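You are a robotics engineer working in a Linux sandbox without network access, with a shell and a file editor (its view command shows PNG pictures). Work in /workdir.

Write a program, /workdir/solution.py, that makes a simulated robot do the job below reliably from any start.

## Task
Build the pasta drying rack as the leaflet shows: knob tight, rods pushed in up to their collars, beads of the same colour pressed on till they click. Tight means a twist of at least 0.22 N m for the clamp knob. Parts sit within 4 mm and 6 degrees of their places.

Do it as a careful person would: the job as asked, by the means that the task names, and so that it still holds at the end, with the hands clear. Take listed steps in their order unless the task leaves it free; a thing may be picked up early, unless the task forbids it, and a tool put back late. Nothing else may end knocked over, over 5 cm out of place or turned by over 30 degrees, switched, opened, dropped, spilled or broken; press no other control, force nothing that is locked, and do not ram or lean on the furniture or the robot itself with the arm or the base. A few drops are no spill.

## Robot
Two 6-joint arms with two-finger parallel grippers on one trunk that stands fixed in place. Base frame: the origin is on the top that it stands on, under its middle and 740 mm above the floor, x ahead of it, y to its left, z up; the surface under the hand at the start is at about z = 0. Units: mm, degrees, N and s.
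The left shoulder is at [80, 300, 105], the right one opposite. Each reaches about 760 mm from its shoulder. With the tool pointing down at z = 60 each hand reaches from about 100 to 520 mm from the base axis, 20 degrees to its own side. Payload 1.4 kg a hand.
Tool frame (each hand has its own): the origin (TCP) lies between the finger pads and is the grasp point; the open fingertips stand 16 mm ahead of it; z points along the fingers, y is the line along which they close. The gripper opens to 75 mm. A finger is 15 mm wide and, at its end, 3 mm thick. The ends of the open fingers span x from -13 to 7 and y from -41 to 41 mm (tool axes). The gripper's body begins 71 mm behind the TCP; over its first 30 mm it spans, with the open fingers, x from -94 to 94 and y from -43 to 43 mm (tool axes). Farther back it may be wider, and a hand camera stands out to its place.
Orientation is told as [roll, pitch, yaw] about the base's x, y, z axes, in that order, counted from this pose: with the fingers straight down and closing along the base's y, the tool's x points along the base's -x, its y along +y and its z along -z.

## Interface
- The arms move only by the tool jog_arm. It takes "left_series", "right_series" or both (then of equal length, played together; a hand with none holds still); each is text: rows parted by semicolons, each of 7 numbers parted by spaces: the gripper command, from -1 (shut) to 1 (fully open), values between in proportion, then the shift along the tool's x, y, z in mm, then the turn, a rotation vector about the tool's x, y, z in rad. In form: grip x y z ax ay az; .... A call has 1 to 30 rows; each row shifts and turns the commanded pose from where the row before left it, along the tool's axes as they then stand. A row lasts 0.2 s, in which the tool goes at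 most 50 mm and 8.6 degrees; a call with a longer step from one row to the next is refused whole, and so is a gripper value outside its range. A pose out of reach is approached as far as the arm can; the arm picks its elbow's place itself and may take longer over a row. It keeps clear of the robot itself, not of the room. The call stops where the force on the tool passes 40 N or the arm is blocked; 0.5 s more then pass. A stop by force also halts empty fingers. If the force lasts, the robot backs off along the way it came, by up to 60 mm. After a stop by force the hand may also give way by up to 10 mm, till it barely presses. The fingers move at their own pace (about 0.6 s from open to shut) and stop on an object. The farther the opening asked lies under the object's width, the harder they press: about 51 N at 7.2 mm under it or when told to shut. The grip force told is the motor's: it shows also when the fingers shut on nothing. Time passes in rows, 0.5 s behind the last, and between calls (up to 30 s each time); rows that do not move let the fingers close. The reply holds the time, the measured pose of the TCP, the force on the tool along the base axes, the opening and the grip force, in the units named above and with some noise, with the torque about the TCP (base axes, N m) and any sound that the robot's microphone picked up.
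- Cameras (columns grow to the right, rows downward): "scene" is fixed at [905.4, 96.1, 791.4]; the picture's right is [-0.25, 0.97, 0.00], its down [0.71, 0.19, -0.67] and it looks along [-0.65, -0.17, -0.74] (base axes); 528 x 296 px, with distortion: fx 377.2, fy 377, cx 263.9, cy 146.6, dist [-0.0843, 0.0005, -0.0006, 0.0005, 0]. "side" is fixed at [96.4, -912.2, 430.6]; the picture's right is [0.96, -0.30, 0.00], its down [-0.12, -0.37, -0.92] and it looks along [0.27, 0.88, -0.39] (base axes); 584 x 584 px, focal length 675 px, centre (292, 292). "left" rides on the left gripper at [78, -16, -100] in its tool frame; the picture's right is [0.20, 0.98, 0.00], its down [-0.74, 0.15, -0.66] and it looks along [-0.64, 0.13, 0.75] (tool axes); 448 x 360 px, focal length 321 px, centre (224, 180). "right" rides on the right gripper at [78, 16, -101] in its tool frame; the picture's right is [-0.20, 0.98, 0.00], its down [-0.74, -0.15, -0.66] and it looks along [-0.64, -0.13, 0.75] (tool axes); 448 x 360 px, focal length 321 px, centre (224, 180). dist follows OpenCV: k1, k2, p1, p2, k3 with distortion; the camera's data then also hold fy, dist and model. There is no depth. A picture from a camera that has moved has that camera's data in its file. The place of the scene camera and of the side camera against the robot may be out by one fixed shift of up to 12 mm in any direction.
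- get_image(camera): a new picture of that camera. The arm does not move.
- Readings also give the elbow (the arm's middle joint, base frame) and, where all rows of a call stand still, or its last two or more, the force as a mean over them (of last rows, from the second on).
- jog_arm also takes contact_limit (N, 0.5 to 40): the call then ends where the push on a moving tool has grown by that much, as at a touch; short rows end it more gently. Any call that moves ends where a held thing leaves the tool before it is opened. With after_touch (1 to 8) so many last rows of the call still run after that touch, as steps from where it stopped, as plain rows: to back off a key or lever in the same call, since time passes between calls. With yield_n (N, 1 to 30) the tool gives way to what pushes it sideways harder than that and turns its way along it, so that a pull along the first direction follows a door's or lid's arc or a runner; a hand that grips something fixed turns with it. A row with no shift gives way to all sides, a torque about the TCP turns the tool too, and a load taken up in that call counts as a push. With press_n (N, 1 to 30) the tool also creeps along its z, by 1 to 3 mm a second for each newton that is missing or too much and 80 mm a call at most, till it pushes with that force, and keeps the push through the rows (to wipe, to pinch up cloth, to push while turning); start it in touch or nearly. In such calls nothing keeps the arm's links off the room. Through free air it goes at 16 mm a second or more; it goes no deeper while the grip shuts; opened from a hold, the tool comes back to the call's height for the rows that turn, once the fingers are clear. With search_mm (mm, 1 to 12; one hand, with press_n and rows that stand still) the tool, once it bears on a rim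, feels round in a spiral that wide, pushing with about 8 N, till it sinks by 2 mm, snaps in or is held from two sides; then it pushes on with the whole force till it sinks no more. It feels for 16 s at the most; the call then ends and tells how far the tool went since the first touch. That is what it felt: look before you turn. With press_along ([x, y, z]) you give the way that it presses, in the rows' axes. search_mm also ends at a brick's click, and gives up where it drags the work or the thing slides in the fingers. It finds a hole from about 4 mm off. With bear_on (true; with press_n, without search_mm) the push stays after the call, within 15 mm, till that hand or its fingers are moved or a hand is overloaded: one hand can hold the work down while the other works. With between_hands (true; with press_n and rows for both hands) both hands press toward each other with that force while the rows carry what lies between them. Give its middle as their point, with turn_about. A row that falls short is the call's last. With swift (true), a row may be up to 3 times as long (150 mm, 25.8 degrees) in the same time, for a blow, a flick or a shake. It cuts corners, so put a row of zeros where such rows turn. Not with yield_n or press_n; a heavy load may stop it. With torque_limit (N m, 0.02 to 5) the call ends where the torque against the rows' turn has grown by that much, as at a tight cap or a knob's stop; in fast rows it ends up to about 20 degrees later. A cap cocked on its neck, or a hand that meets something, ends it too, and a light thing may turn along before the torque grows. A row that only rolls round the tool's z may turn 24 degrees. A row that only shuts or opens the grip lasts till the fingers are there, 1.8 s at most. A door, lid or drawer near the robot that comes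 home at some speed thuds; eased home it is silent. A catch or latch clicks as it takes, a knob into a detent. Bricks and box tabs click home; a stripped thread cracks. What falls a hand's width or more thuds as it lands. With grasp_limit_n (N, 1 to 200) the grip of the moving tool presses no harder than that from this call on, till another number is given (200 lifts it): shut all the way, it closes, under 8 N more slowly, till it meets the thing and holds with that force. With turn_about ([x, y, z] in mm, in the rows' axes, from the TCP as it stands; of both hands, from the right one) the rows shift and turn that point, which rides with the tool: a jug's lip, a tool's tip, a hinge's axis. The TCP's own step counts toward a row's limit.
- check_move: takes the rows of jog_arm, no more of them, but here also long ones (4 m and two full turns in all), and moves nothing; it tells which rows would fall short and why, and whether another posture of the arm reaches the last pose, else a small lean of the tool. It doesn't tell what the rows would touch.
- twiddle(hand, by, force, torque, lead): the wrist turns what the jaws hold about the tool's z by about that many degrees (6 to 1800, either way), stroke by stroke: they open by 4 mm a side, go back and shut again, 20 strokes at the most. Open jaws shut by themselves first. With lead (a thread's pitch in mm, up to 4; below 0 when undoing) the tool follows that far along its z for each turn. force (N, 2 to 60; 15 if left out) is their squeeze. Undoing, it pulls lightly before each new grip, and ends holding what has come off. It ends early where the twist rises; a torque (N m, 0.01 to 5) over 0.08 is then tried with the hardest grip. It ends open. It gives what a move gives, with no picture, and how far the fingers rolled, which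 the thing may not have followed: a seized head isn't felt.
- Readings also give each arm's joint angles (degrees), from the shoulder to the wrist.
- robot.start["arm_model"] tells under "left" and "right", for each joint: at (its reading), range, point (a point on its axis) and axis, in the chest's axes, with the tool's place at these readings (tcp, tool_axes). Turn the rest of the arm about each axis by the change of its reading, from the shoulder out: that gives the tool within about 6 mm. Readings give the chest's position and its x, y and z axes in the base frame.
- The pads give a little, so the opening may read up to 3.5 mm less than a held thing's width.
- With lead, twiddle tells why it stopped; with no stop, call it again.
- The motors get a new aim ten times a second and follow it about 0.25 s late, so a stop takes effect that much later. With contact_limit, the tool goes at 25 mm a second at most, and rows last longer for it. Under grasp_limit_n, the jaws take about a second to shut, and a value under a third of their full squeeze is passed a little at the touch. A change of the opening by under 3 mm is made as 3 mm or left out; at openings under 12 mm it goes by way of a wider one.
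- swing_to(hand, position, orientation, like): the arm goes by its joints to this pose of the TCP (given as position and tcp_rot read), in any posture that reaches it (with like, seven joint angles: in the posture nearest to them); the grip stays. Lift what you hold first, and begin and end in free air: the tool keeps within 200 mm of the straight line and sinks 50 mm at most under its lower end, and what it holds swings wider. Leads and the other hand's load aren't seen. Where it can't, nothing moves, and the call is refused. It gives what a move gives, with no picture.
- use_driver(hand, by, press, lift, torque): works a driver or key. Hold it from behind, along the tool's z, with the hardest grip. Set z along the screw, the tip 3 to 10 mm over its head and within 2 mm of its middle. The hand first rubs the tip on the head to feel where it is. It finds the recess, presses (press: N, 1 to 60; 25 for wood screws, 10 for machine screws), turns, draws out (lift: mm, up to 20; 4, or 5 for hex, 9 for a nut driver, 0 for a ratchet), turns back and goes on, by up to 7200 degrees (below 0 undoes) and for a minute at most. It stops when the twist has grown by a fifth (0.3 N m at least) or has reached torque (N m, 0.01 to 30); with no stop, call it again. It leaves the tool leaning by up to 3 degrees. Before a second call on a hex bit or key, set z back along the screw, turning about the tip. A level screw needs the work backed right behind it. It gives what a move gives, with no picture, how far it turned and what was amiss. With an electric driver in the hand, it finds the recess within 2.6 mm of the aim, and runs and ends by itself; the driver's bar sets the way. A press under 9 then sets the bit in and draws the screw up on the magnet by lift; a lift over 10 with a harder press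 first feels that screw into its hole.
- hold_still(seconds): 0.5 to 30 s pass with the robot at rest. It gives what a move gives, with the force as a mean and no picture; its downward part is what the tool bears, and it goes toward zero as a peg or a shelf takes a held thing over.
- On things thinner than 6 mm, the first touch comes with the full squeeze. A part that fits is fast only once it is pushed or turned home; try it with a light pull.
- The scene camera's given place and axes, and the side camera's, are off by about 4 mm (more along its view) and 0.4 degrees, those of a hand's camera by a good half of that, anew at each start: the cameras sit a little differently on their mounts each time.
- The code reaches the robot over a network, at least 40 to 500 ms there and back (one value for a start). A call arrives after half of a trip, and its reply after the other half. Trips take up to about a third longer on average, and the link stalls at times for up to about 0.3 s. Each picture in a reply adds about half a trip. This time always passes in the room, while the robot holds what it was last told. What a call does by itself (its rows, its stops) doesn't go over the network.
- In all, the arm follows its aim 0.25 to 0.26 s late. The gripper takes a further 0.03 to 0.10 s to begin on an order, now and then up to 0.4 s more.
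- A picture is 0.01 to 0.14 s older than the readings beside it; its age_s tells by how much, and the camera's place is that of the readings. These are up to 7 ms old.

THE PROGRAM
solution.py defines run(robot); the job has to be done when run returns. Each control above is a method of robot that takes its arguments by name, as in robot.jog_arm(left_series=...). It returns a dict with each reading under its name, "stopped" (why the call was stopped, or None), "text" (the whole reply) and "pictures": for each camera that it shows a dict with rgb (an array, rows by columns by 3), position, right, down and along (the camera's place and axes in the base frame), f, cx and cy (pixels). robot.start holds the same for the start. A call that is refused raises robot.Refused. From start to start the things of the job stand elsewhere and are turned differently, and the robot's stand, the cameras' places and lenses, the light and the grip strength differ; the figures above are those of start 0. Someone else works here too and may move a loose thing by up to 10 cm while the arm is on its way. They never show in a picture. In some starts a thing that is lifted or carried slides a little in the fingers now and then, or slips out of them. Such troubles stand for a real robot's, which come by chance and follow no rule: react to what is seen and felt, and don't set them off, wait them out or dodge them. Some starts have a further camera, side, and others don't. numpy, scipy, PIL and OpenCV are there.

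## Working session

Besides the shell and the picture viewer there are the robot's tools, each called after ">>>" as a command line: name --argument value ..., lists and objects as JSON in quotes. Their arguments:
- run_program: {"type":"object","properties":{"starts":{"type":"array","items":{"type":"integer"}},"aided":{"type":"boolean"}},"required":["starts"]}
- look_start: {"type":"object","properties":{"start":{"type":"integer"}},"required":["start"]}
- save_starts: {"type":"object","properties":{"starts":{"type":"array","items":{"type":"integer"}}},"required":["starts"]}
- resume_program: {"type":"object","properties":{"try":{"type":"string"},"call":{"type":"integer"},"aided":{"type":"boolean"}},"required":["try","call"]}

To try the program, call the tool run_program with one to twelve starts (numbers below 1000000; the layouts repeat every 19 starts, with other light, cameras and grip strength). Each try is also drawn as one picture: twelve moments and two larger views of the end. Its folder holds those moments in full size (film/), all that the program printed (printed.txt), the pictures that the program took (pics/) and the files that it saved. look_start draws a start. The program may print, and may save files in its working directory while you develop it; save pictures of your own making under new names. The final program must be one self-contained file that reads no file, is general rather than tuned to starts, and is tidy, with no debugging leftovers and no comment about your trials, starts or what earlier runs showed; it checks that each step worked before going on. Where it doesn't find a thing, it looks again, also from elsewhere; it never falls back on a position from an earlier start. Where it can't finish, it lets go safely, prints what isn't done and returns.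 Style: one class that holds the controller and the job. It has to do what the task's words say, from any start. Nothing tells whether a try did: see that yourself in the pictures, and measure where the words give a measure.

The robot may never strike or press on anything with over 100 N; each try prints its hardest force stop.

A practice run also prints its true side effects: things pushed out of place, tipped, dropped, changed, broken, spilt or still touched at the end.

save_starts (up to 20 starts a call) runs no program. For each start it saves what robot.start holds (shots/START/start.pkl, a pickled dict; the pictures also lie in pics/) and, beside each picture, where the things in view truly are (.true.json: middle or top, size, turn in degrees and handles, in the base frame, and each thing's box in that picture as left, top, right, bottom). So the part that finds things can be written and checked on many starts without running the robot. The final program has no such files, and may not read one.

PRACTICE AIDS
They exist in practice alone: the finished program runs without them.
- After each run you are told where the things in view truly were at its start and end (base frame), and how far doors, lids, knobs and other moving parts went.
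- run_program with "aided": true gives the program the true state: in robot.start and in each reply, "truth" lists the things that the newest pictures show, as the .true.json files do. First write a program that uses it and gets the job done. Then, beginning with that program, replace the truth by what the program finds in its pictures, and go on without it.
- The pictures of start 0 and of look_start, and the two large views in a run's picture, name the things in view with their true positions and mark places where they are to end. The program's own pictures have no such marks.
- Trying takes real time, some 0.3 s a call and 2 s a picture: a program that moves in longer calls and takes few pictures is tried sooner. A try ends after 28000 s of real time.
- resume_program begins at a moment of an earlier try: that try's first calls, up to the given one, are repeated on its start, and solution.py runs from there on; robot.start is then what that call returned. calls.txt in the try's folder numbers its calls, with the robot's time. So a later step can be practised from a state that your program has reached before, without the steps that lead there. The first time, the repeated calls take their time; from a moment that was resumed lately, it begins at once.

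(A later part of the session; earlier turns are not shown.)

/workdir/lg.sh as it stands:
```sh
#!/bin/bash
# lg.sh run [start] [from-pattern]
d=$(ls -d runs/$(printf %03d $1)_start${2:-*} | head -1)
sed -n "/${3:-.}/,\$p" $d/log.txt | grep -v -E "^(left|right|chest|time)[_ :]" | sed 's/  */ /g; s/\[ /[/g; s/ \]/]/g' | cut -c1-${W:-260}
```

>>> run_program --starts '[60,21,25,30,39,57,26,35]' --aided true

```text
start 60: the program ran to its end; ended at 450 s after 244 calls; force stops 0; side effects: none; picture: runs/035_start60/film.png
truly, at the start (base frame, mm): pasta rack base middle [222.0, 3.0, 15.0], turned -91.0 degrees; pasta rack post middle [325.0, 330.0, 95.0], turned -90.0 degrees; pasta rack beam middle [245.0, 165.0, 29.0], turned -90.0 degrees; clamp disc middle [270.0, 330.0, 22.0], turned -90.0 degrees; red drying rod middle [228.0, -234.0, 29.0], turned 0.0 degrees; yellow drying rod middle [278.0, -234.0, 29.0], turned 0.0 degrees; green drying rod middle [328.0, -234.0, 29.0], turned 0.0 degrees; blue drying rod middle [178.0, -234.0, 29.0], turned 0.0 degrees; clamp knob middle [259.0, 269.0, 31.0], turned -164.0 degrees; red end bead middle [160.0, 255.0, 26.0], turned 160.0 degrees; yellow end bead middle [215.0, 255.0, 26.0], turned 160.0 degrees; green end bead middle [160.0, 330.0, 26.0], turned 160.0 degrees; blue end bead middle [215.0, 330.0, 26.0], turned 160.0 degrees; rod holder middle [252.0, -234.0, 15.0], turned -90.0 degrees; pasta rack parts holder middle [245.0, 245.0, 9.0], turned -90.0 degrees; pasta drying rack leaflet middle [465.0, 10.0, 133.0], turned -90.0 degrees
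truly, at the end (base frame, mm): pasta rack base middle [263.0, -20.0, 20.0], turned -65.0 degrees; pasta rack post middle [263.0, -16.0, 103.0], turned -65.0 degrees; pasta rack beam middle [262.0, -14.0, 156.0], turned -65.0 degrees; clamp disc middle [262.0, -13.0, 175.0], turned -108.0 degrees; red drying rod middle [227.0, -248.0, 29.0], turned 0.0 degrees; yellow drying rod middle [278.0, -234.0, 29.0], turned 0.0 degrees; green drying rod middle [328.0, -234.0, 29.0], turned 0.0 degrees; blue drying rod middle [177.0, -237.0, 29.0], turned 0.0 degrees; clamp knob middle [297.0, 237.0, 33.0], turned 74.0 degrees; yellow end bead middle [215.0, 255.0, 26.0], turned 160.0 degrees; green end bead middle [160.0, 330.0, 26.0], turned 160.0 degrees; blue end bead middle [215.0, 330.0, 26.0], turned 160.0 degrees; pasta rack parts holder middle [245.0, 245.0, 9.0], turned -90.0 degrees; rod holder middle [252.0, -234.0, 15.0], turned -90.0 degrees; pasta drying rack leaflet middle [504.0, 27.0, 133.0], turned -90.0 degrees
Trouble: the post is not where it was
Trouble: the post is not where it was
Trouble: the post is not where it was
Trouble: there is no way to lay the knob down
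Trouble: the post is not where it was
Trouble: the knob does not show in the fingers
Trouble: the knob is not where it was
Trouble: the knob is not where it was
Not done: knob, tightening the knob, blue rod, green rod, yellow rod, red rod, blue bead, green bead, yellow bead, red bead, last check of the blue rod, last check of the green rod, last check of the yellow rod, last check of the red rod
calls 244 pics 80 cpu 83

start 21: the program ran to its end; ended at 418 s after 211 calls; force stops 0; side effects: none; picture: runs/035_start21/film.png
truly, at the start (base frame, mm): pasta rack base middle [220.0, -96.0, 15.0], turned -91.0 degrees; pasta rack post middle [406.0, 244.0, 95.0], turned -91.0 degrees; pasta rack beam middle [322.0, 81.0, 29.0], turned -91.0 degrees; clamp disc middle [351.0, 245.0, 22.0], turned -91.0 degrees; red drying rod middle [297.0, -368.0, 29.0], turned 8.0 degrees; yellow drying rod middle [347.0, -361.0, 29.0], turned 8.0 degrees; green drying rod middle [396.0, -354.0, 29.0], turned 8.0 degrees; blue drying rod middle [248.0, -375.0, 29.0], turned 8.0 degrees; clamp knob middle [346.0, 151.0, 31.0], turned -2.0 degrees; red end bead middle [239.0, 173.0, 26.0], turned 158.0 degrees; yellow end bead middle [294.0, 171.0, 26.0], turned 158.0 degrees; green end bead middle [241.0, 248.0, 26.0], turned 158.0 degrees; blue end bead middle [296.0, 246.0, 26.0], turned 158.0 degrees; pasta rack parts holder middle [324.0, 161.0, 9.0], turned -91.0 degrees; rod holder middle [321.0, -365.0, 15.0], turned -82.0 degrees; pasta drying rack leaflet middle [561.0, -96.0, 133.0], turned -90.0 degrees
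truly, at the end (base frame, mm): pasta rack base middle [263.0, -72.0, 15.0], turned -92.0 degrees; pasta rack post middle [263.0, -72.0, 99.0], turned -92.0 degrees; pasta rack beam middle [263.0, -72.0, 151.0], turned -92.0 degrees; clamp disc middle [263.0, -71.0, 170.0], turned -135.0 degrees; red drying rod middle [297.0, -368.0, 29.0], turned 8.0 degrees; yellow drying rod middle [347.0, -361.0, 29.0], turned 8.0 degrees; green drying rod middle [396.0, -354.0, 29.0], turned 8.0 degrees; blue drying rod middle [248.0, -375.0, 29.0], turned 8.0 degrees; clamp knob middle [263.0, -72.0, 198.0], turned -34.0 degrees; red end bead middle [239.0, 173.0, 26.0], turned 158.0 degrees; yellow end bead middle [294.0, 171.0, 26.0], turned 158.0 degrees; green end bead middle [241.0, 248.0, 26.0], turned 158.0 degrees; blue end bead middle [296.0, 246.0, 26.0], turned 158.0 degrees; rod holder middle [321.0, -365.0, 15.0], turned -82.0 degrees; pasta rack parts holder middle [324.0, 161.0, 9.0], turned -91.0 degrees; pasta drying rack leaflet middle [561.0, -96.0, 133.0], turned -90.0 degrees
Trouble: the post is not where it was
Trouble: the knob is not where it was
Trouble: the knob is not where it was
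Trouble: the knob is not where it was
Trouble: the knob is not where it was
Trouble: the knob is not where it was
Trouble: the knob is not where it was
Trouble: the knob is not where it was
Trouble: the knob is not where it was
Not done: tightening the knob, blue rod, green rod, yellow rod, red rod, blue bead, green bead, yellow bead, red bead, last check of the blue rod, last check of the green rod, last check of the yellow rod, last check of the red rod
calls 211 pics 74 cpu 117

start 25: the program ran to its end; ended at 311 s after 200 calls; force stops 0; side effects: none; picture: runs/035_start25/film.png
truly, at the start (base frame, mm): pasta rack base middle [387.0, -1.0, 15.0], turned -93.0 degrees; pasta rack post middle [452.0, 331.0, 95.0], turned -86.0 degrees; pasta rack beam middle [385.0, 160.0, 29.0], turned -86.0 degrees; clamp disc middle [491.0, 264.0, 22.0], turned 158.0 degrees; red drying rod middle [369.0, -305.0, 29.0], turned -3.0 degrees; yellow drying rod middle [419.0, -308.0, 29.0], turned -3.0 degrees; green drying rod middle [469.0, -311.0, 29.0], turned -3.0 degrees; blue drying rod middle [319.0, -302.0, 29.0], turned -3.0 degrees; clamp knob middle [396.0, 239.0, 31.0], turned -30.0 degrees; red end bead middle [293.0, 244.0, 26.0], turned 164.0 degrees; yellow end bead middle [348.0, 248.0, 26.0], turned 164.0 degrees; green end bead middle [288.0, 318.0, 26.0], turned 164.0 degrees; blue end bead middle [342.0, 322.0, 26.0], turned 164.0 degrees; rod holder middle [393.0, -306.0, 15.0], turned -93.0 degrees; pasta rack parts holder middle [379.0, 240.0, 9.0], turned -86.0 degrees; pasta drying rack leaflet middle [617.0, -1.0, 133.0], turned -91.0 degrees
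truly, at the end (base frame, mm): pasta rack base middle [370.0, -54.0, 15.0], turned -68.0 degrees; pasta rack post middle [370.0, -54.0, 99.0], turned -68.0 degrees; pasta rack beam middle [370.0, -54.0, 151.0], turned -68.0 degrees; clamp disc middle [370.0, -53.0, 170.0], turned 142.0 degrees; red drying rod middle [369.0, -307.0, 29.0], turned -3.0 degrees; yellow drying rod middle [419.0, -310.0, 29.0], turned -3.0 degrees; green drying rod middle [469.0, -312.0, 29.0], turned -3.0 degrees; blue drying rod middle [320.0, -304.0, 29.0], turned -3.0 degrees; clamp knob middle [370.0, -54.0, 198.0], turned -38.0 degrees; red end bead middle [293.0, 244.0, 26.0], turned 164.0 degrees; yellow end bead middle [348.0, 248.0, 26.0], turned 164.0 degrees; green end bead middle [288.0, 318.0, 26.0], turned 164.0 degrees; blue end bead middle [342.0, 322.0, 26.0], turned 164.0 degrees; rod holder middle [394.0, -309.0, 15.0], turned -93.0 degrees; pasta rack parts holder middle [379.0, 240.0, 9.0], turned -86.0 degrees
Trouble: the post is not where it was
Trouble: the knob is not where it was
Trouble: the knob is not where it was
Trouble: the knob is not where it was
Trouble: the knob is not where it was
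Trouble: the knob is not where it was
Trouble: the knob is not where it was
Trouble: the knob is not where it was
Trouble: the knob is not where it was
Not done: tightening the knob, blue rod, green rod, yellow rod, red rod, blue bead, green bead, yellow bead, red bead, last check of the blue rod, last check of the green rod, last check of the yellow rod, last check of the red rod
calls 200 pics 69 cpu 54

start 30: the program ran to its end; ended at 309 s after 204 calls; force stops 0; side effects: none; picture: runs/035_start30/film.png
truly, at the start (base frame, mm): pasta rack base middle [370.0, -91.0, 15.0], turned -85.0 degrees; pasta rack post middle [452.0, 232.0, 95.0], turned -91.0 degrees; pasta rack beam middle [371.0, 67.0, 29.0], turned -90.0 degrees; clamp disc middle [397.0, 232.0, 22.0], turned -90.0 degrees; red drying rod middle [369.0, -388.0, 29.0], turned -3.0 degrees; yellow drying rod middle [419.0, -390.0, 29.0], turned -3.0 degrees; green drying rod middle [469.0, -392.0, 29.0], turned -3.0 degrees; blue drying rod middle [319.0, -385.0, 29.0], turned -3.0 degrees; clamp knob middle [389.0, 142.0, 31.0], turned 39.0 degrees; red end bead middle [286.0, 158.0, 26.0], turned 159.0 degrees; yellow end bead middle [341.0, 158.0, 26.0], turned 159.0 degrees; green end bead middle [287.0, 233.0, 26.0], turned 159.0 degrees; blue end bead middle [342.0, 233.0, 26.0], turned 159.0 degrees; pasta rack parts holder middle [371.0, 147.0, 9.0], turned -90.0 degrees; rod holder middle [393.0, -389.0, 15.0], turned -93.0 degrees; pasta drying rack leaflet middle [615.0, -90.0, 133.0], turned -90.0 degrees
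truly, at the end (base frame, mm): pasta rack base middle [370.0, -91.0, 15.0], turned -85.0 degrees; pasta rack post middle [370.0, -91.0, 99.0], turned -85.0 degrees; pasta rack beam middle [370.0, -91.0, 151.0], turned -85.0 degrees; clamp disc middle [370.0, -92.0, 170.0], turned -130.0 degrees; red drying rod middle [369.0, -388.0, 29.0], turned -3.0 degrees; yellow drying rod middle [419.0, -390.0, 29.0], turned -3.0 degrees; green drying rod middle [469.0, -392.0, 29.0], turned -3.0 degrees; blue drying rod middle [319.0, -385.0, 29.0], turned -3.0 degrees; clamp knob middle [370.0, -91.0, 198.0], turned 14.0 degrees; red end bead middle [286.0, 158.0, 26.0], turned 159.0 degrees; yellow end bead middle [341.0, 158.0, 26.0], turned 159.0 degrees; green end bead middle [287.0, 233.0, 26.0], turned 159.0 degrees; blue end bead middle [342.0, 233.0, 26.0], turned 159.0 degrees; rod holder middle [393.0, -389.0, 15.0], turned -93.0 degrees; pasta rack parts holder middle [371.0, 147.0, 9.0], turned -90.0 degrees
Trouble: the post is not where it was
Trouble: the post is not where it was
Trouble: the knob is not where it was
Trouble: the knob is not where it was
Trouble: the knob is not where it was
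Trouble: the knob is not where it was
Trouble: the knob is not where it was
Trouble: the knob is not where it was
Trouble: the knob is not where it was
Trouble: the knob is not where it was
Not done: tightening the knob, blue rod, green rod, yellow rod, red rod, blue bead, green bead, yellow bead, red bead, last check of the blue rod, last check of the green rod, last check of the yellow rod, last check of the red rod
calls 204 pics 70 cpu 68

start 39: the program ran to its end; ended at 1234 s after 689 calls; force stops 0; side effects: none; picture: runs/035_start39/film.png
truly, at the start (base frame, mm): pasta rack base middle [310.0, -75.0, 15.0], turned -105.0 degrees; pasta rack post middle [459.0, 247.0, 95.0], turned -90.0 degrees; pasta rack beam middle [379.0, 83.0, 29.0], turned -90.0 degrees; clamp disc middle [404.0, 247.0, 22.0], turned -90.0 degrees; red drying rod middle [354.0, -341.0, 29.0], turned 1.0 degrees; yellow drying rod middle [404.0, -341.0, 29.0], turned 1.0 degrees; green drying rod middle [454.0, -340.0, 29.0], turned 1.0 degrees; blue drying rod middle [304.0, -342.0, 29.0], turned 1.0 degrees; clamp knob middle [469.0, 172.0, 31.0], turned -70.0 degrees; red end bead middle [294.0, 173.0, 26.0], turned 159.0 degrees; yellow end bead middle [349.0, 173.0, 26.0], turned 159.0 degrees; green end bead middle [294.0, 248.0, 26.0], turned 159.0 degrees; blue end bead middle [349.0, 248.0, 26.0], turned 159.0 degrees; rod holder middle [378.0, -341.0, 15.0], turned -89.0 degrees; pasta rack parts holder middle [379.0, 163.0, 9.0], turned -90.0 degrees; pasta drying rack leaflet middle [615.0, -90.0, 133.0], turned -90.0 degrees
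truly, at the end (base frame, mm): pasta rack base middle [310.0, -75.0, 15.0], turned -105.0 degrees; pasta rack post middle [310.0, -75.0, 99.0], turned -106.0 degrees; pasta rack beam middle [310.0, -75.0, 151.0], turned -107.0 degrees; clamp disc middle [311.0, -75.0, 170.0], turned -140.0 degrees; red drying rod middle [226.0, -50.0, 150.0], turned -16.0 degrees; yellow drying rod middle [271.0, -63.0, 150.0], turned 163.0 degrees; green drying rod middle [350.0, -88.0, 150.0], turned -17.0 degrees; blue drying rod middle [394.0, -102.0, 150.0], turned -18.0 degrees; clamp knob middle [310.0, -75.0, 191.0], turned 169.0 degrees; red end bead middle [260.0, 65.0, 150.0], turned 158.0 degrees; yellow end bead middle [306.0, 51.0, 150.0], turned -16.0 degrees; green end bead middle [385.0, 27.0, 150.0], turned 163.0 degrees; blue end bead middle [431.0, 11.0, 150.0], turned 162.0 degrees; rod holder middle [380.0, -341.0, 15.0], turned -89.0 degrees; pasta rack parts holder middle [379.0, 163.0, 9.0], turned -90.0 degrees
Trouble: the post is not where it was
Trouble: the post is not where it was
Trouble: the knob is not where it was
Trouble: the knob is not where it was
Trouble: the knob is not where it was
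Trouble: the knob is not where it was
Trouble: the knob is not where it was
calls 689 pics 191 cpu 185

start 57: the program ran to its end; ended at 550 s after 270 calls; force stops 1, the hardest at 40 N; side effects: none; picture: runs/035_start57/film.png
truly, at the start (base frame, mm): pasta rack base middle [394.0, -35.0, 15.0], turned 1.0 degrees; pasta rack post middle [475.0, 280.0, 95.0], turned -90.0 degrees; pasta rack beam middle [395.0, 115.0, 29.0], turned -90.0 degrees; clamp disc middle [420.0, 280.0, 22.0], turned -90.0 degrees; red drying rod middle [355.0, -346.0, 29.0], turned 5.0 degrees; yellow drying rod middle [405.0, -342.0, 29.0], turned 5.0 degrees; green drying rod middle [455.0, -337.0, 29.0], turned 5.0 degrees; blue drying rod middle [305.0, -351.0, 29.0], turned 5.0 degrees; clamp knob middle [484.0, 178.0, 31.0], turned 113.0 degrees; red end bead middle [310.0, 205.0, 26.0], turned 160.0 degrees; yellow end bead middle [365.0, 205.0, 26.0], turned 160.0 degrees; green end bead middle [310.0, 280.0, 26.0], turned 160.0 degrees; blue end bead middle [365.0, 280.0, 26.0], turned 160.0 degrees; rod holder middle [379.0, -344.0, 15.0], turned -85.0 degrees; pasta rack parts holder middle [395.0, 195.0, 9.0], turned -90.0 degrees; pasta drying rack leaflet middle [615.0, -40.0, 133.0], turned -90.0 degrees
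truly, at the end (base frame, mm): pasta rack base middle [367.0, -64.0, 15.0], turned -91.0 degrees; pasta rack post middle [367.0, -64.0, 99.0], turned 89.0 degrees; pasta rack beam middle [367.0, -64.0, 151.0], turned -91.0 degrees; clamp disc middle [366.0, -64.0, 170.0], turned -137.0 degrees; red drying rod middle [355.0, -346.0, 29.0], turned 5.0 degrees; yellow drying rod middle [405.0, -342.0, 29.0], turned 5.0 degrees; green drying rod middle [455.0, -337.0, 29.0], turned 5.0 degrees; blue drying rod middle [305.0, -351.0, 29.0], turned 5.0 degrees; clamp knob middle [363.0, 138.0, 31.0], turned 165.0 degrees; red end bead middle [310.0, 205.0, 26.0], turned 160.0 degrees; yellow end bead middle [365.0, 205.0, 26.0], turned 160.0 degrees; green end bead middle [310.0, 280.0, 26.0], turned 160.0 degrees; blue end bead middle [365.0, 280.0, 26.0], turned 160.0 degrees; rod holder middle [379.0, -344.0, 15.0], turned -85.0 degrees; pasta rack parts holder middle [395.0, 195.0, 9.0], turned -90.0 degrees
Trouble: the post is not where it was
Trouble: the post is not where it was
Trouble: the post is not where it was
Trouble: there is no way to lay the knob down
Trouble: the post is not where it was
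Trouble: the knob is not where it was
Trouble: the knob is not where it was
Trouble: the knob is not where it was
Trouble: the knob is not where it was
Trouble: the knob is not where it was
Trouble: the knob is not where it was
Trouble: the knob is not where it was
Trouble: the knob is not where it was
Not done: tightening the knob, blue rod, green rod, yellow rod, red rod, blue bead, green bead, yellow bead, red bead, last check of the blue rod, last check of the green rod, last check of the yellow rod, last check of the red rod
calls 270 pics 88 cpu 152

start 26: the program ran to its end; ended at 385 s after 243 calls; force stops 0; side effects: none; picture: runs/035_start26/film.png
truly, at the start (base frame, mm): pasta rack base middle [365.0, 19.0, 15.0], turned -96.0 degrees; pasta rack post middle [460.0, 330.0, 95.0], turned -89.0 degrees; pasta rack beam middle [384.0, 164.0, 29.0], turned -89.0 degrees; clamp disc middle [405.0, 329.0, 22.0], turned -89.0 degrees; red drying rod middle [373.0, -308.0, 29.0], turned -1.0 degrees; yellow drying rod middle [423.0, -308.0, 29.0], turned -1.0 degrees; green drying rod middle [473.0, -309.0, 29.0], turned -1.0 degrees; blue drying rod middle [323.0, -307.0, 29.0], turned -1.0 degrees; clamp knob middle [449.0, 236.0, 31.0], turned 77.0 degrees; red end bead middle [297.0, 252.0, 26.0], turned 161.0 degrees; yellow end bead middle [352.0, 253.0, 26.0], turned 161.0 degrees; green end bead middle [295.0, 327.0, 26.0], turned 161.0 degrees; blue end bead middle [350.0, 328.0, 26.0], turned 161.0 degrees; rod holder middle [398.0, -308.0, 15.0], turned -91.0 degrees; pasta rack parts holder middle [382.0, 244.0, 9.0], turned -89.0 degrees; pasta drying rack leaflet middle [615.0, 10.0, 133.0], turned -90.0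 degrees
truly, at the end (base frame, mm): pasta rack base middle [365.0, 19.0, 15.0], turned -96.0 degrees; pasta rack post middle [285.0, 22.0, 45.0], turned -30.0 degrees; pasta rack beam middle [317.0, -24.0, 47.0], turned -28.0 degrees; clamp disc middle [330.0, -41.0, 49.0], turned -147.0 degrees; red drying rod middle [373.0, -308.0, 29.0], turned -1.0 degrees; yellow drying rod middle [423.0, -308.0, 29.0], turned -1.0 degrees; green drying rod middle [473.0, -309.0, 29.0], turned -1.0 degrees; blue drying rod middle [323.0, -307.0, 29.0], turned -1.0 degrees; clamp knob middle [342.0, -60.0, 49.0], turned 40.0 degrees; red end bead middle [297.0, 252.0, 26.0], turned 161.0 degrees; yellow end bead middle [352.0, 253.0, 26.0], turned 161.0 degrees; green end bead middle [295.0, 327.0, 26.0], turned 161.0 degrees; blue end bead middle [350.0, 328.0, 26.0], turned 161.0 degrees; rod holder middle [398.0, -308.0, 15.0], turned -91.0 degrees; pasta rack parts holder middle [382.0, 244.0, 9.0], turned -89.0 degrees
Trouble: the post is not where it was
Trouble: the post is not where it was
Trouble: the post is not where it was
Trouble: the post is not where it was
Trouble: there is no way to lay the knob down
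Trouble: the post is not where it was
Trouble: the knob is not where it was
Trouble: the knob is not where it was
Trouble: the knob is not where it was
Trouble: the knob is not where it was
Trouble: the knob is not where it was
Trouble: the knob is not where it was
Trouble: the knob is not where it was
Trouble: the knob is not where it was
Not done: tightening the knob, blue rod, green rod, yellow rod, red rod, blue bead, green bead, yellow bead, red bead, last check of the blue rod, last check of the green rod, last check of the yellow rod, last check of the red rod
calls 243 pics 85 cpu 82

start 35: the program ran to its end; ended at 1024 s after 227 calls; force stops 0; side effects: none; picture: runs/035_start35/film.png
truly, at the start (base frame, mm): pasta rack base middle [222.0, -88.0, 15.0], turned -86.0 degrees; pasta rack post middle [363.0, 224.0, 95.0], turned -95.0 degrees; pasta rack beam middle [210.0, 74.0, 29.0], turned -67.0 degrees; clamp disc middle [308.0, 229.0, 22.0], turned -95.0 degrees; red drying rod middle [263.0, -342.0, 29.0], turned -2.0 degrees; yellow drying rod middle [313.0, -344.0, 29.0], turned -2.0 degrees; green drying rod middle [363.0, -346.0, 29.0], turned -2.0 degrees; blue drying rod middle [213.0, -340.0, 29.0], turned -2.0 degrees; clamp knob middle [353.0, 122.0, 31.0], turned -25.0 degrees; red end bead middle [192.0, 163.0, 26.0], turned 155.0 degrees; yellow end bead middle [247.0, 158.0, 26.0], turned 155.0 degrees; green end bead middle [198.0, 238.0, 26.0], turned 155.0 degrees; blue end bead middle [253.0, 233.0, 26.0], turned 155.0 degrees; rod holder middle [288.0, -343.0, 15.0], turned -92.0 degrees; pasta rack parts holder middle [276.0, 146.0, 9.0], turned -95.0 degrees; pasta drying rack leaflet middle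 [515.0, -90.0, 133.0], turned -90.0 degrees
truly, at the end (base frame, mm): pasta rack base middle [268.0, -84.0, 15.0], turned -92.0 degrees; pasta rack post middle [268.0, -84.0, 99.0], turned -92.0 degrees; pasta rack beam middle [384.0, 297.0, 13.0], turned -105.0 degrees; clamp disc middle [322.0, 204.0, 22.0], turned -100.0 degrees; red drying rod middle [263.0, -342.0, 29.0], turned -2.0 degrees; yellow drying rod middle [313.0, -344.0, 29.0], turned -2.0 degrees; green drying rod middle [363.0, -346.0, 29.0], turned -2.0 degrees; blue drying rod middle [213.0, -340.0, 29.0], turned -2.0 degrees; clamp knob middle [377.0, -167.0, 15.0], turned 62.0 degrees; red end bead middle [202.0, 149.0, 26.0], turned 150.0 degrees; yellow end bead middle [255.0, 139.0, 26.0], turned 150.0 degrees; green end bead middle [215.0, 222.0, 26.0], turned 150.0 degrees; blue end bead middle [269.0, 213.0, 26.0], turned 150.0 degrees; rod holder middle [288.0, -343.0, 15.0], turned -92.0 degrees; pasta rack parts holder middle [283.0, 124.0, 9.0], turned -100.0 degrees; pasta drying rack leaflet middle [515.0, -90.0, 133.0], turned -90.0 degrees
Trouble: the post is nowhere to be seen
Trouble: the beam is not where it was
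Trouble: no hand can take the beam
Trouble: there is no room to turn the beam round
Trouble: there is no room to turn the beam round
Trouble: there is no room to turn the beam round
Trouble: there is no room to turn the beam round
Trouble: there is no room to turn the beam round
Trouble: there is no room to turn the beam round
Not done: beam, disc, knob, tightening the knob, blue rod, green rod, yellow rod, red rod, blue bead, green bead, yellow bead, red bead, last check of the blue rod, last check of the green rod, last check of the yellow rod, last check of the red rod
calls 227 pics 78 cpu 644
```

```bash
cd /workdir; W=170 ./lg.sh 35 30 'STEP start_knob' | grep -v -E "^#[0-9]+ t[0-9]+ [lr] " | head -90
```

```text
=== STEP start_knob t210 cpu57 23:47:09
#130 t217 PIC left
 knob True m0.69 n87 d[0.2 0.8 0.1] [-0. 0. 0.] -> [388.1 142. 16.] y-0.0 t0.0
#132 t218 PIC left
 knob True m0.69 n90 d[-0.2 -0.2 -0.1] [0. 0.1 -0.] -> [388. 141.9 16.] y-0.0 t0.0
#138 t225 PIC left
 knob True m0.68 n86 d[1.5 -0.5 0.2] [0.3 -0.1 0.] -> [388.1 142.4 44.9] y-0.0 t0.4
#141 t232 PIC right
 post True m0.78 n40 d[-0.9 0.3 -0.2] [0.1 0.1 0.] -> [369.6 -91.2 8.] y5.4 t0.0
 beam True m0.87 n533 d[0.3 0.3 0.] [0.4 0.2 0.1] -> [370. -91.1 151.] y5.7 t0.1
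 knob True m0.81 n61 d[-0.6 0.1 -0.2] [0.3 0.3 -0.] -> [372.2 -89.6 201.4] y-24.5 t0.1
#142 t232 PIC left
 post True m0.76 n32 d[-0. -0.5 0.3] [0. 0.1 -0.] -> [370. -91.2 8.] y5.4 t0.0
 beam True m0.91 n202 d[-0.2 -0.4 0.2] [-0.4 0.4 -0.1] -> [370.1 -91.5 151.1] y5.7 t0.2
 knob True m0.65 n85 d[0.8 -0.3 -0.1] [-0.5 -0.9 0.] -> [372.2 -89.5 201.6] y-24.4 t0.1
#146 t238 PIC right
 beam True m0.86 n534 d[-0.2 0.5 0.] [0.3 -0.3 0.] -> [369.9 -91.4 151.] y5.8 t0.1
 knob True m0.71 n62 d[0.1 -0. -0.3] [0.1 0. -0.] -> [369.7 -90.7 183.2] y-24.3 t0.2
#147 t238 PIC left
 beam True m0.88 n237 d[0.2 0.3 0.1] [-0.4 0.1 -0.2] -> [370. -91.3 151.] y5.7 t0.1
 knob True m0.61 n84 d[0.3 -0.1 -0.1] [-0.6 -0.9 0.] -> [369.8 -90.7 183.3] y-24.3 t0.2
!!! FAIL the post is not where it was
=== RECOVER
 TRUTH beam [369 -91 151] y-85 t0 e[1 0 0] | disc [369 -91 170] y-130 t0 e[1 0 0] | knob [369 -91 198] y14 t0 e[1 0 0]
=== END start_knob True
 TRUTH beam [370 -91 151] y-85 t0 e[0 0 0] | disc [370 -92 170] y-129 t0 e[0 1 0] | knob [370 -91 198] y14 t0 e[0 0 10]
=== CHECKPOINT tighten_knob 154
=== STEP tighten_knob t248 cpu59 23:47:54
#157 t254 PIC right
 base True m0.86 n136 d[0.9 6.6 0.7] [0.3 -0.5 -0.1] -> [369.8 -90.8 0.] y5.2 t0.0
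 find base True 1.3s [(0.54, [370, -91, 0], 5, 0), (0.54, [370, -97, 0], 5, 0), (0.39, [364, -97, 0], 5, 0), (0.22, [379, -73, 0], 15, 0)]
#160 t258 PIC right
 beam True m0.75 n134 d[2.1 -2. 0.3] [0.3 0.1 -0.1] -> [371.3 -92.4 151.1] y5.4 t0.1
 knob False m0.19 n107 d[1.3 -0.1 1.1] [0. 0.1 0.] -> [371.2 -92.3 193.3] y5.2 t0.0
!!! FAIL the knob is not where it was
=== RECOVER
 TRUTH disc [370 -92 170] y-130 t0 e[1 0 0] | knob [370 -91 198] y14 t0 e[1 -1 10]
#163 t260 PIC right
 base True m0.85 n128 d[-0.6 1.3 -0.2] [0.2 0.2 0.2] -> [370.5 -91. -0.] y5.3 t0.0
 find base True 0.8s [(0.53, [371, -92, 0], 5, 0), (0.4, [365, -92, 0], 5, 0), (0.4, [365, -98, 0], 5, 0), (0.19, [380, -74, 0], 15, 0)]
#166 t264 PIC right
 beam True m0.78 n128 d[1.5 -1.5 0.3] [0.3 0.1 -0.] -> [371.5 -92.1 151.1] y5.4 t0.1
 knob False m0.21 n107 d[0.8 0.2 2.4] [-0.1 0.1 -0.] -> [371.4 -92. 193.3] y5.3 t0.0
!!! FAIL the knob is not where it was
=== RECOVER
 TRUTH knob [370 -91 198] y14 t0 e[1 -1 10]
#169 t267 PIC right
 base True m0.78 n171 d[-2.2 0.6 -1.1] [0.6 0.2 0.1] -> [369.3 -92. -0.1] y5.3 t0.1
 find base True 0.6s [(0.53, [371, -92, 0], 5, 0), (0.44, [371, -98, 0], 5, 0), (0.42, [365, -92, 0], 5, 0), (0.37, [365, -98, 0], 5, 0)]
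#172 t270 PIC right
 beam True m0.81 n133 d[1.7 -0.8 0.4] [0.3 0.2 0.2] -> [370.5 -92.6 151.1] y5.5 t0.1
 knob False m0.21 n106 d[0.7 -0.2 1.4] [0.1 0.1 0.] -> [370.4 -92.6 193.3] y5.3 t0.0
!!! FAIL the knob is not where it was
=== RECOVER
 TRUTH knob [370 -91 198] y14 t0 e[0 -2 10]
#175 t273 PIC right
 base True m0.84 n154 d[-0.1 1.2 -0.5] [0. 0.1 -0.] -> [370. -91.3 -0.] y5.2 t0.0
 find base True 1.2s [(0.59, [370, -92, 0], 5, 0), (0.3, [364, -92, 0], 5, 0), (0.3, [364, -98, 0], 5, 0), (0.2, [370, -98, 0], -5, 0)]
#178 t277 PIC right
 beam True m0.78 n134 d[1.2 -1.9 -0.] [0.3 0.2 0.] -> [370.9 -92.7 151.] y5.4 t0.1
 knob False m0.24 n107 d[1.2 -0.3 2.8] [0.1 0.2 0.] -> [370.8 -92.6 193.3] y5.2 t0.0
!!! FAIL the knob is not where it was
=== RECOVER
 TRUTH knob [370 -91 198] y14 t0 e[1 -2 10]
#181 t281 PIC right
 base True m0.88 n152 d[-1.6 0.7 0.] [0.3 0.6 0.1] -> [369.8 -91.9 -0.] y5.1 t0.1
 find base True 1.4s [(0.6, [371, -92, 0], 5, 0), (0.55, [365, -98, 0], 5, 0), (0.53, [365, -92, 0], 5, 0), (0.39, [371, -98, 0], 5, 0)]
#184 t285 PIC right
 beam True m0.81 n133 d[1.1 -0.5 0.] [0.2 0.2 0.2] -> [370.5 -92.4 151.] y5.4 t0.1
 knob False m0.25 n107 d[0.8 -0.5 3.2] [0.1 0.1 0.] -> [370.5 -92.3 193.3] y5.2 t0.0
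!!! FAIL the knob is not where it was
=== RECOVER
 TRUTH knob [370 -91 198] y14 t0 e[0 -1 10]
#187 t288 PIC right
 base True m0.82 n133 d[0.1 1. -0.4] [0.1 0.1 0.1] -> [370.3 -91.3 -0.] y5.2 t0.0
 find base True 1.1s [(0.55, [370, -92, 0], 5, 0), (0.42, [364, -92, 0], 5, 0), (0.23, [379, -107, 0], -5, 0), (0.2, [370, -83, 0], 15, 0)]
#190 t293 PIC right
 beam True m0.81 n130 d[0.8 -1.8 -0.1] [0.2 0.3 -0.3] -> [371. -92.6 151.] y5.1 t0.1
 knob False m0.26 n107 d[0.8 -0.5 3.2] [0.1 0.1 0.] -> [370.9 -92.5 193.3] y5.1 t0.0
!!! FAIL the knob is not where it was
=== RECOVER
 TRUTH knob [370 -91 198] y14 t0 e[1 -2 10]
#193 t296 PIC right
 base True m0.84 n128 d[-1.1 1.3 0.1] [0.3 0.2 0.2] -> [369.8 -91.3 0.] y5.3 t0.0
 find base True 0.7s [(0.53, [371, -92, 0], 5, 0), (0.52, [371, -98, 0], 5, 0), (0.37, [365, -92, 0], 5, 0), (0.37, [365, -98, 0], 5, 0)]
#196 t299 PIC right
 beam True m0.80 n134 d[1.7 -1.2 0.6] [0.3 0.1 0.] -> [371. -92.2 151.1] y5.2 t0.1
 knob False m0.25 n108 d[0.8 -0.6 3.4] [0.2 0.1 0.] -> [371. -92.1 193.3] y5.2 t0.0
!!! FAIL the knob is not where it was
=== RECOVER
```

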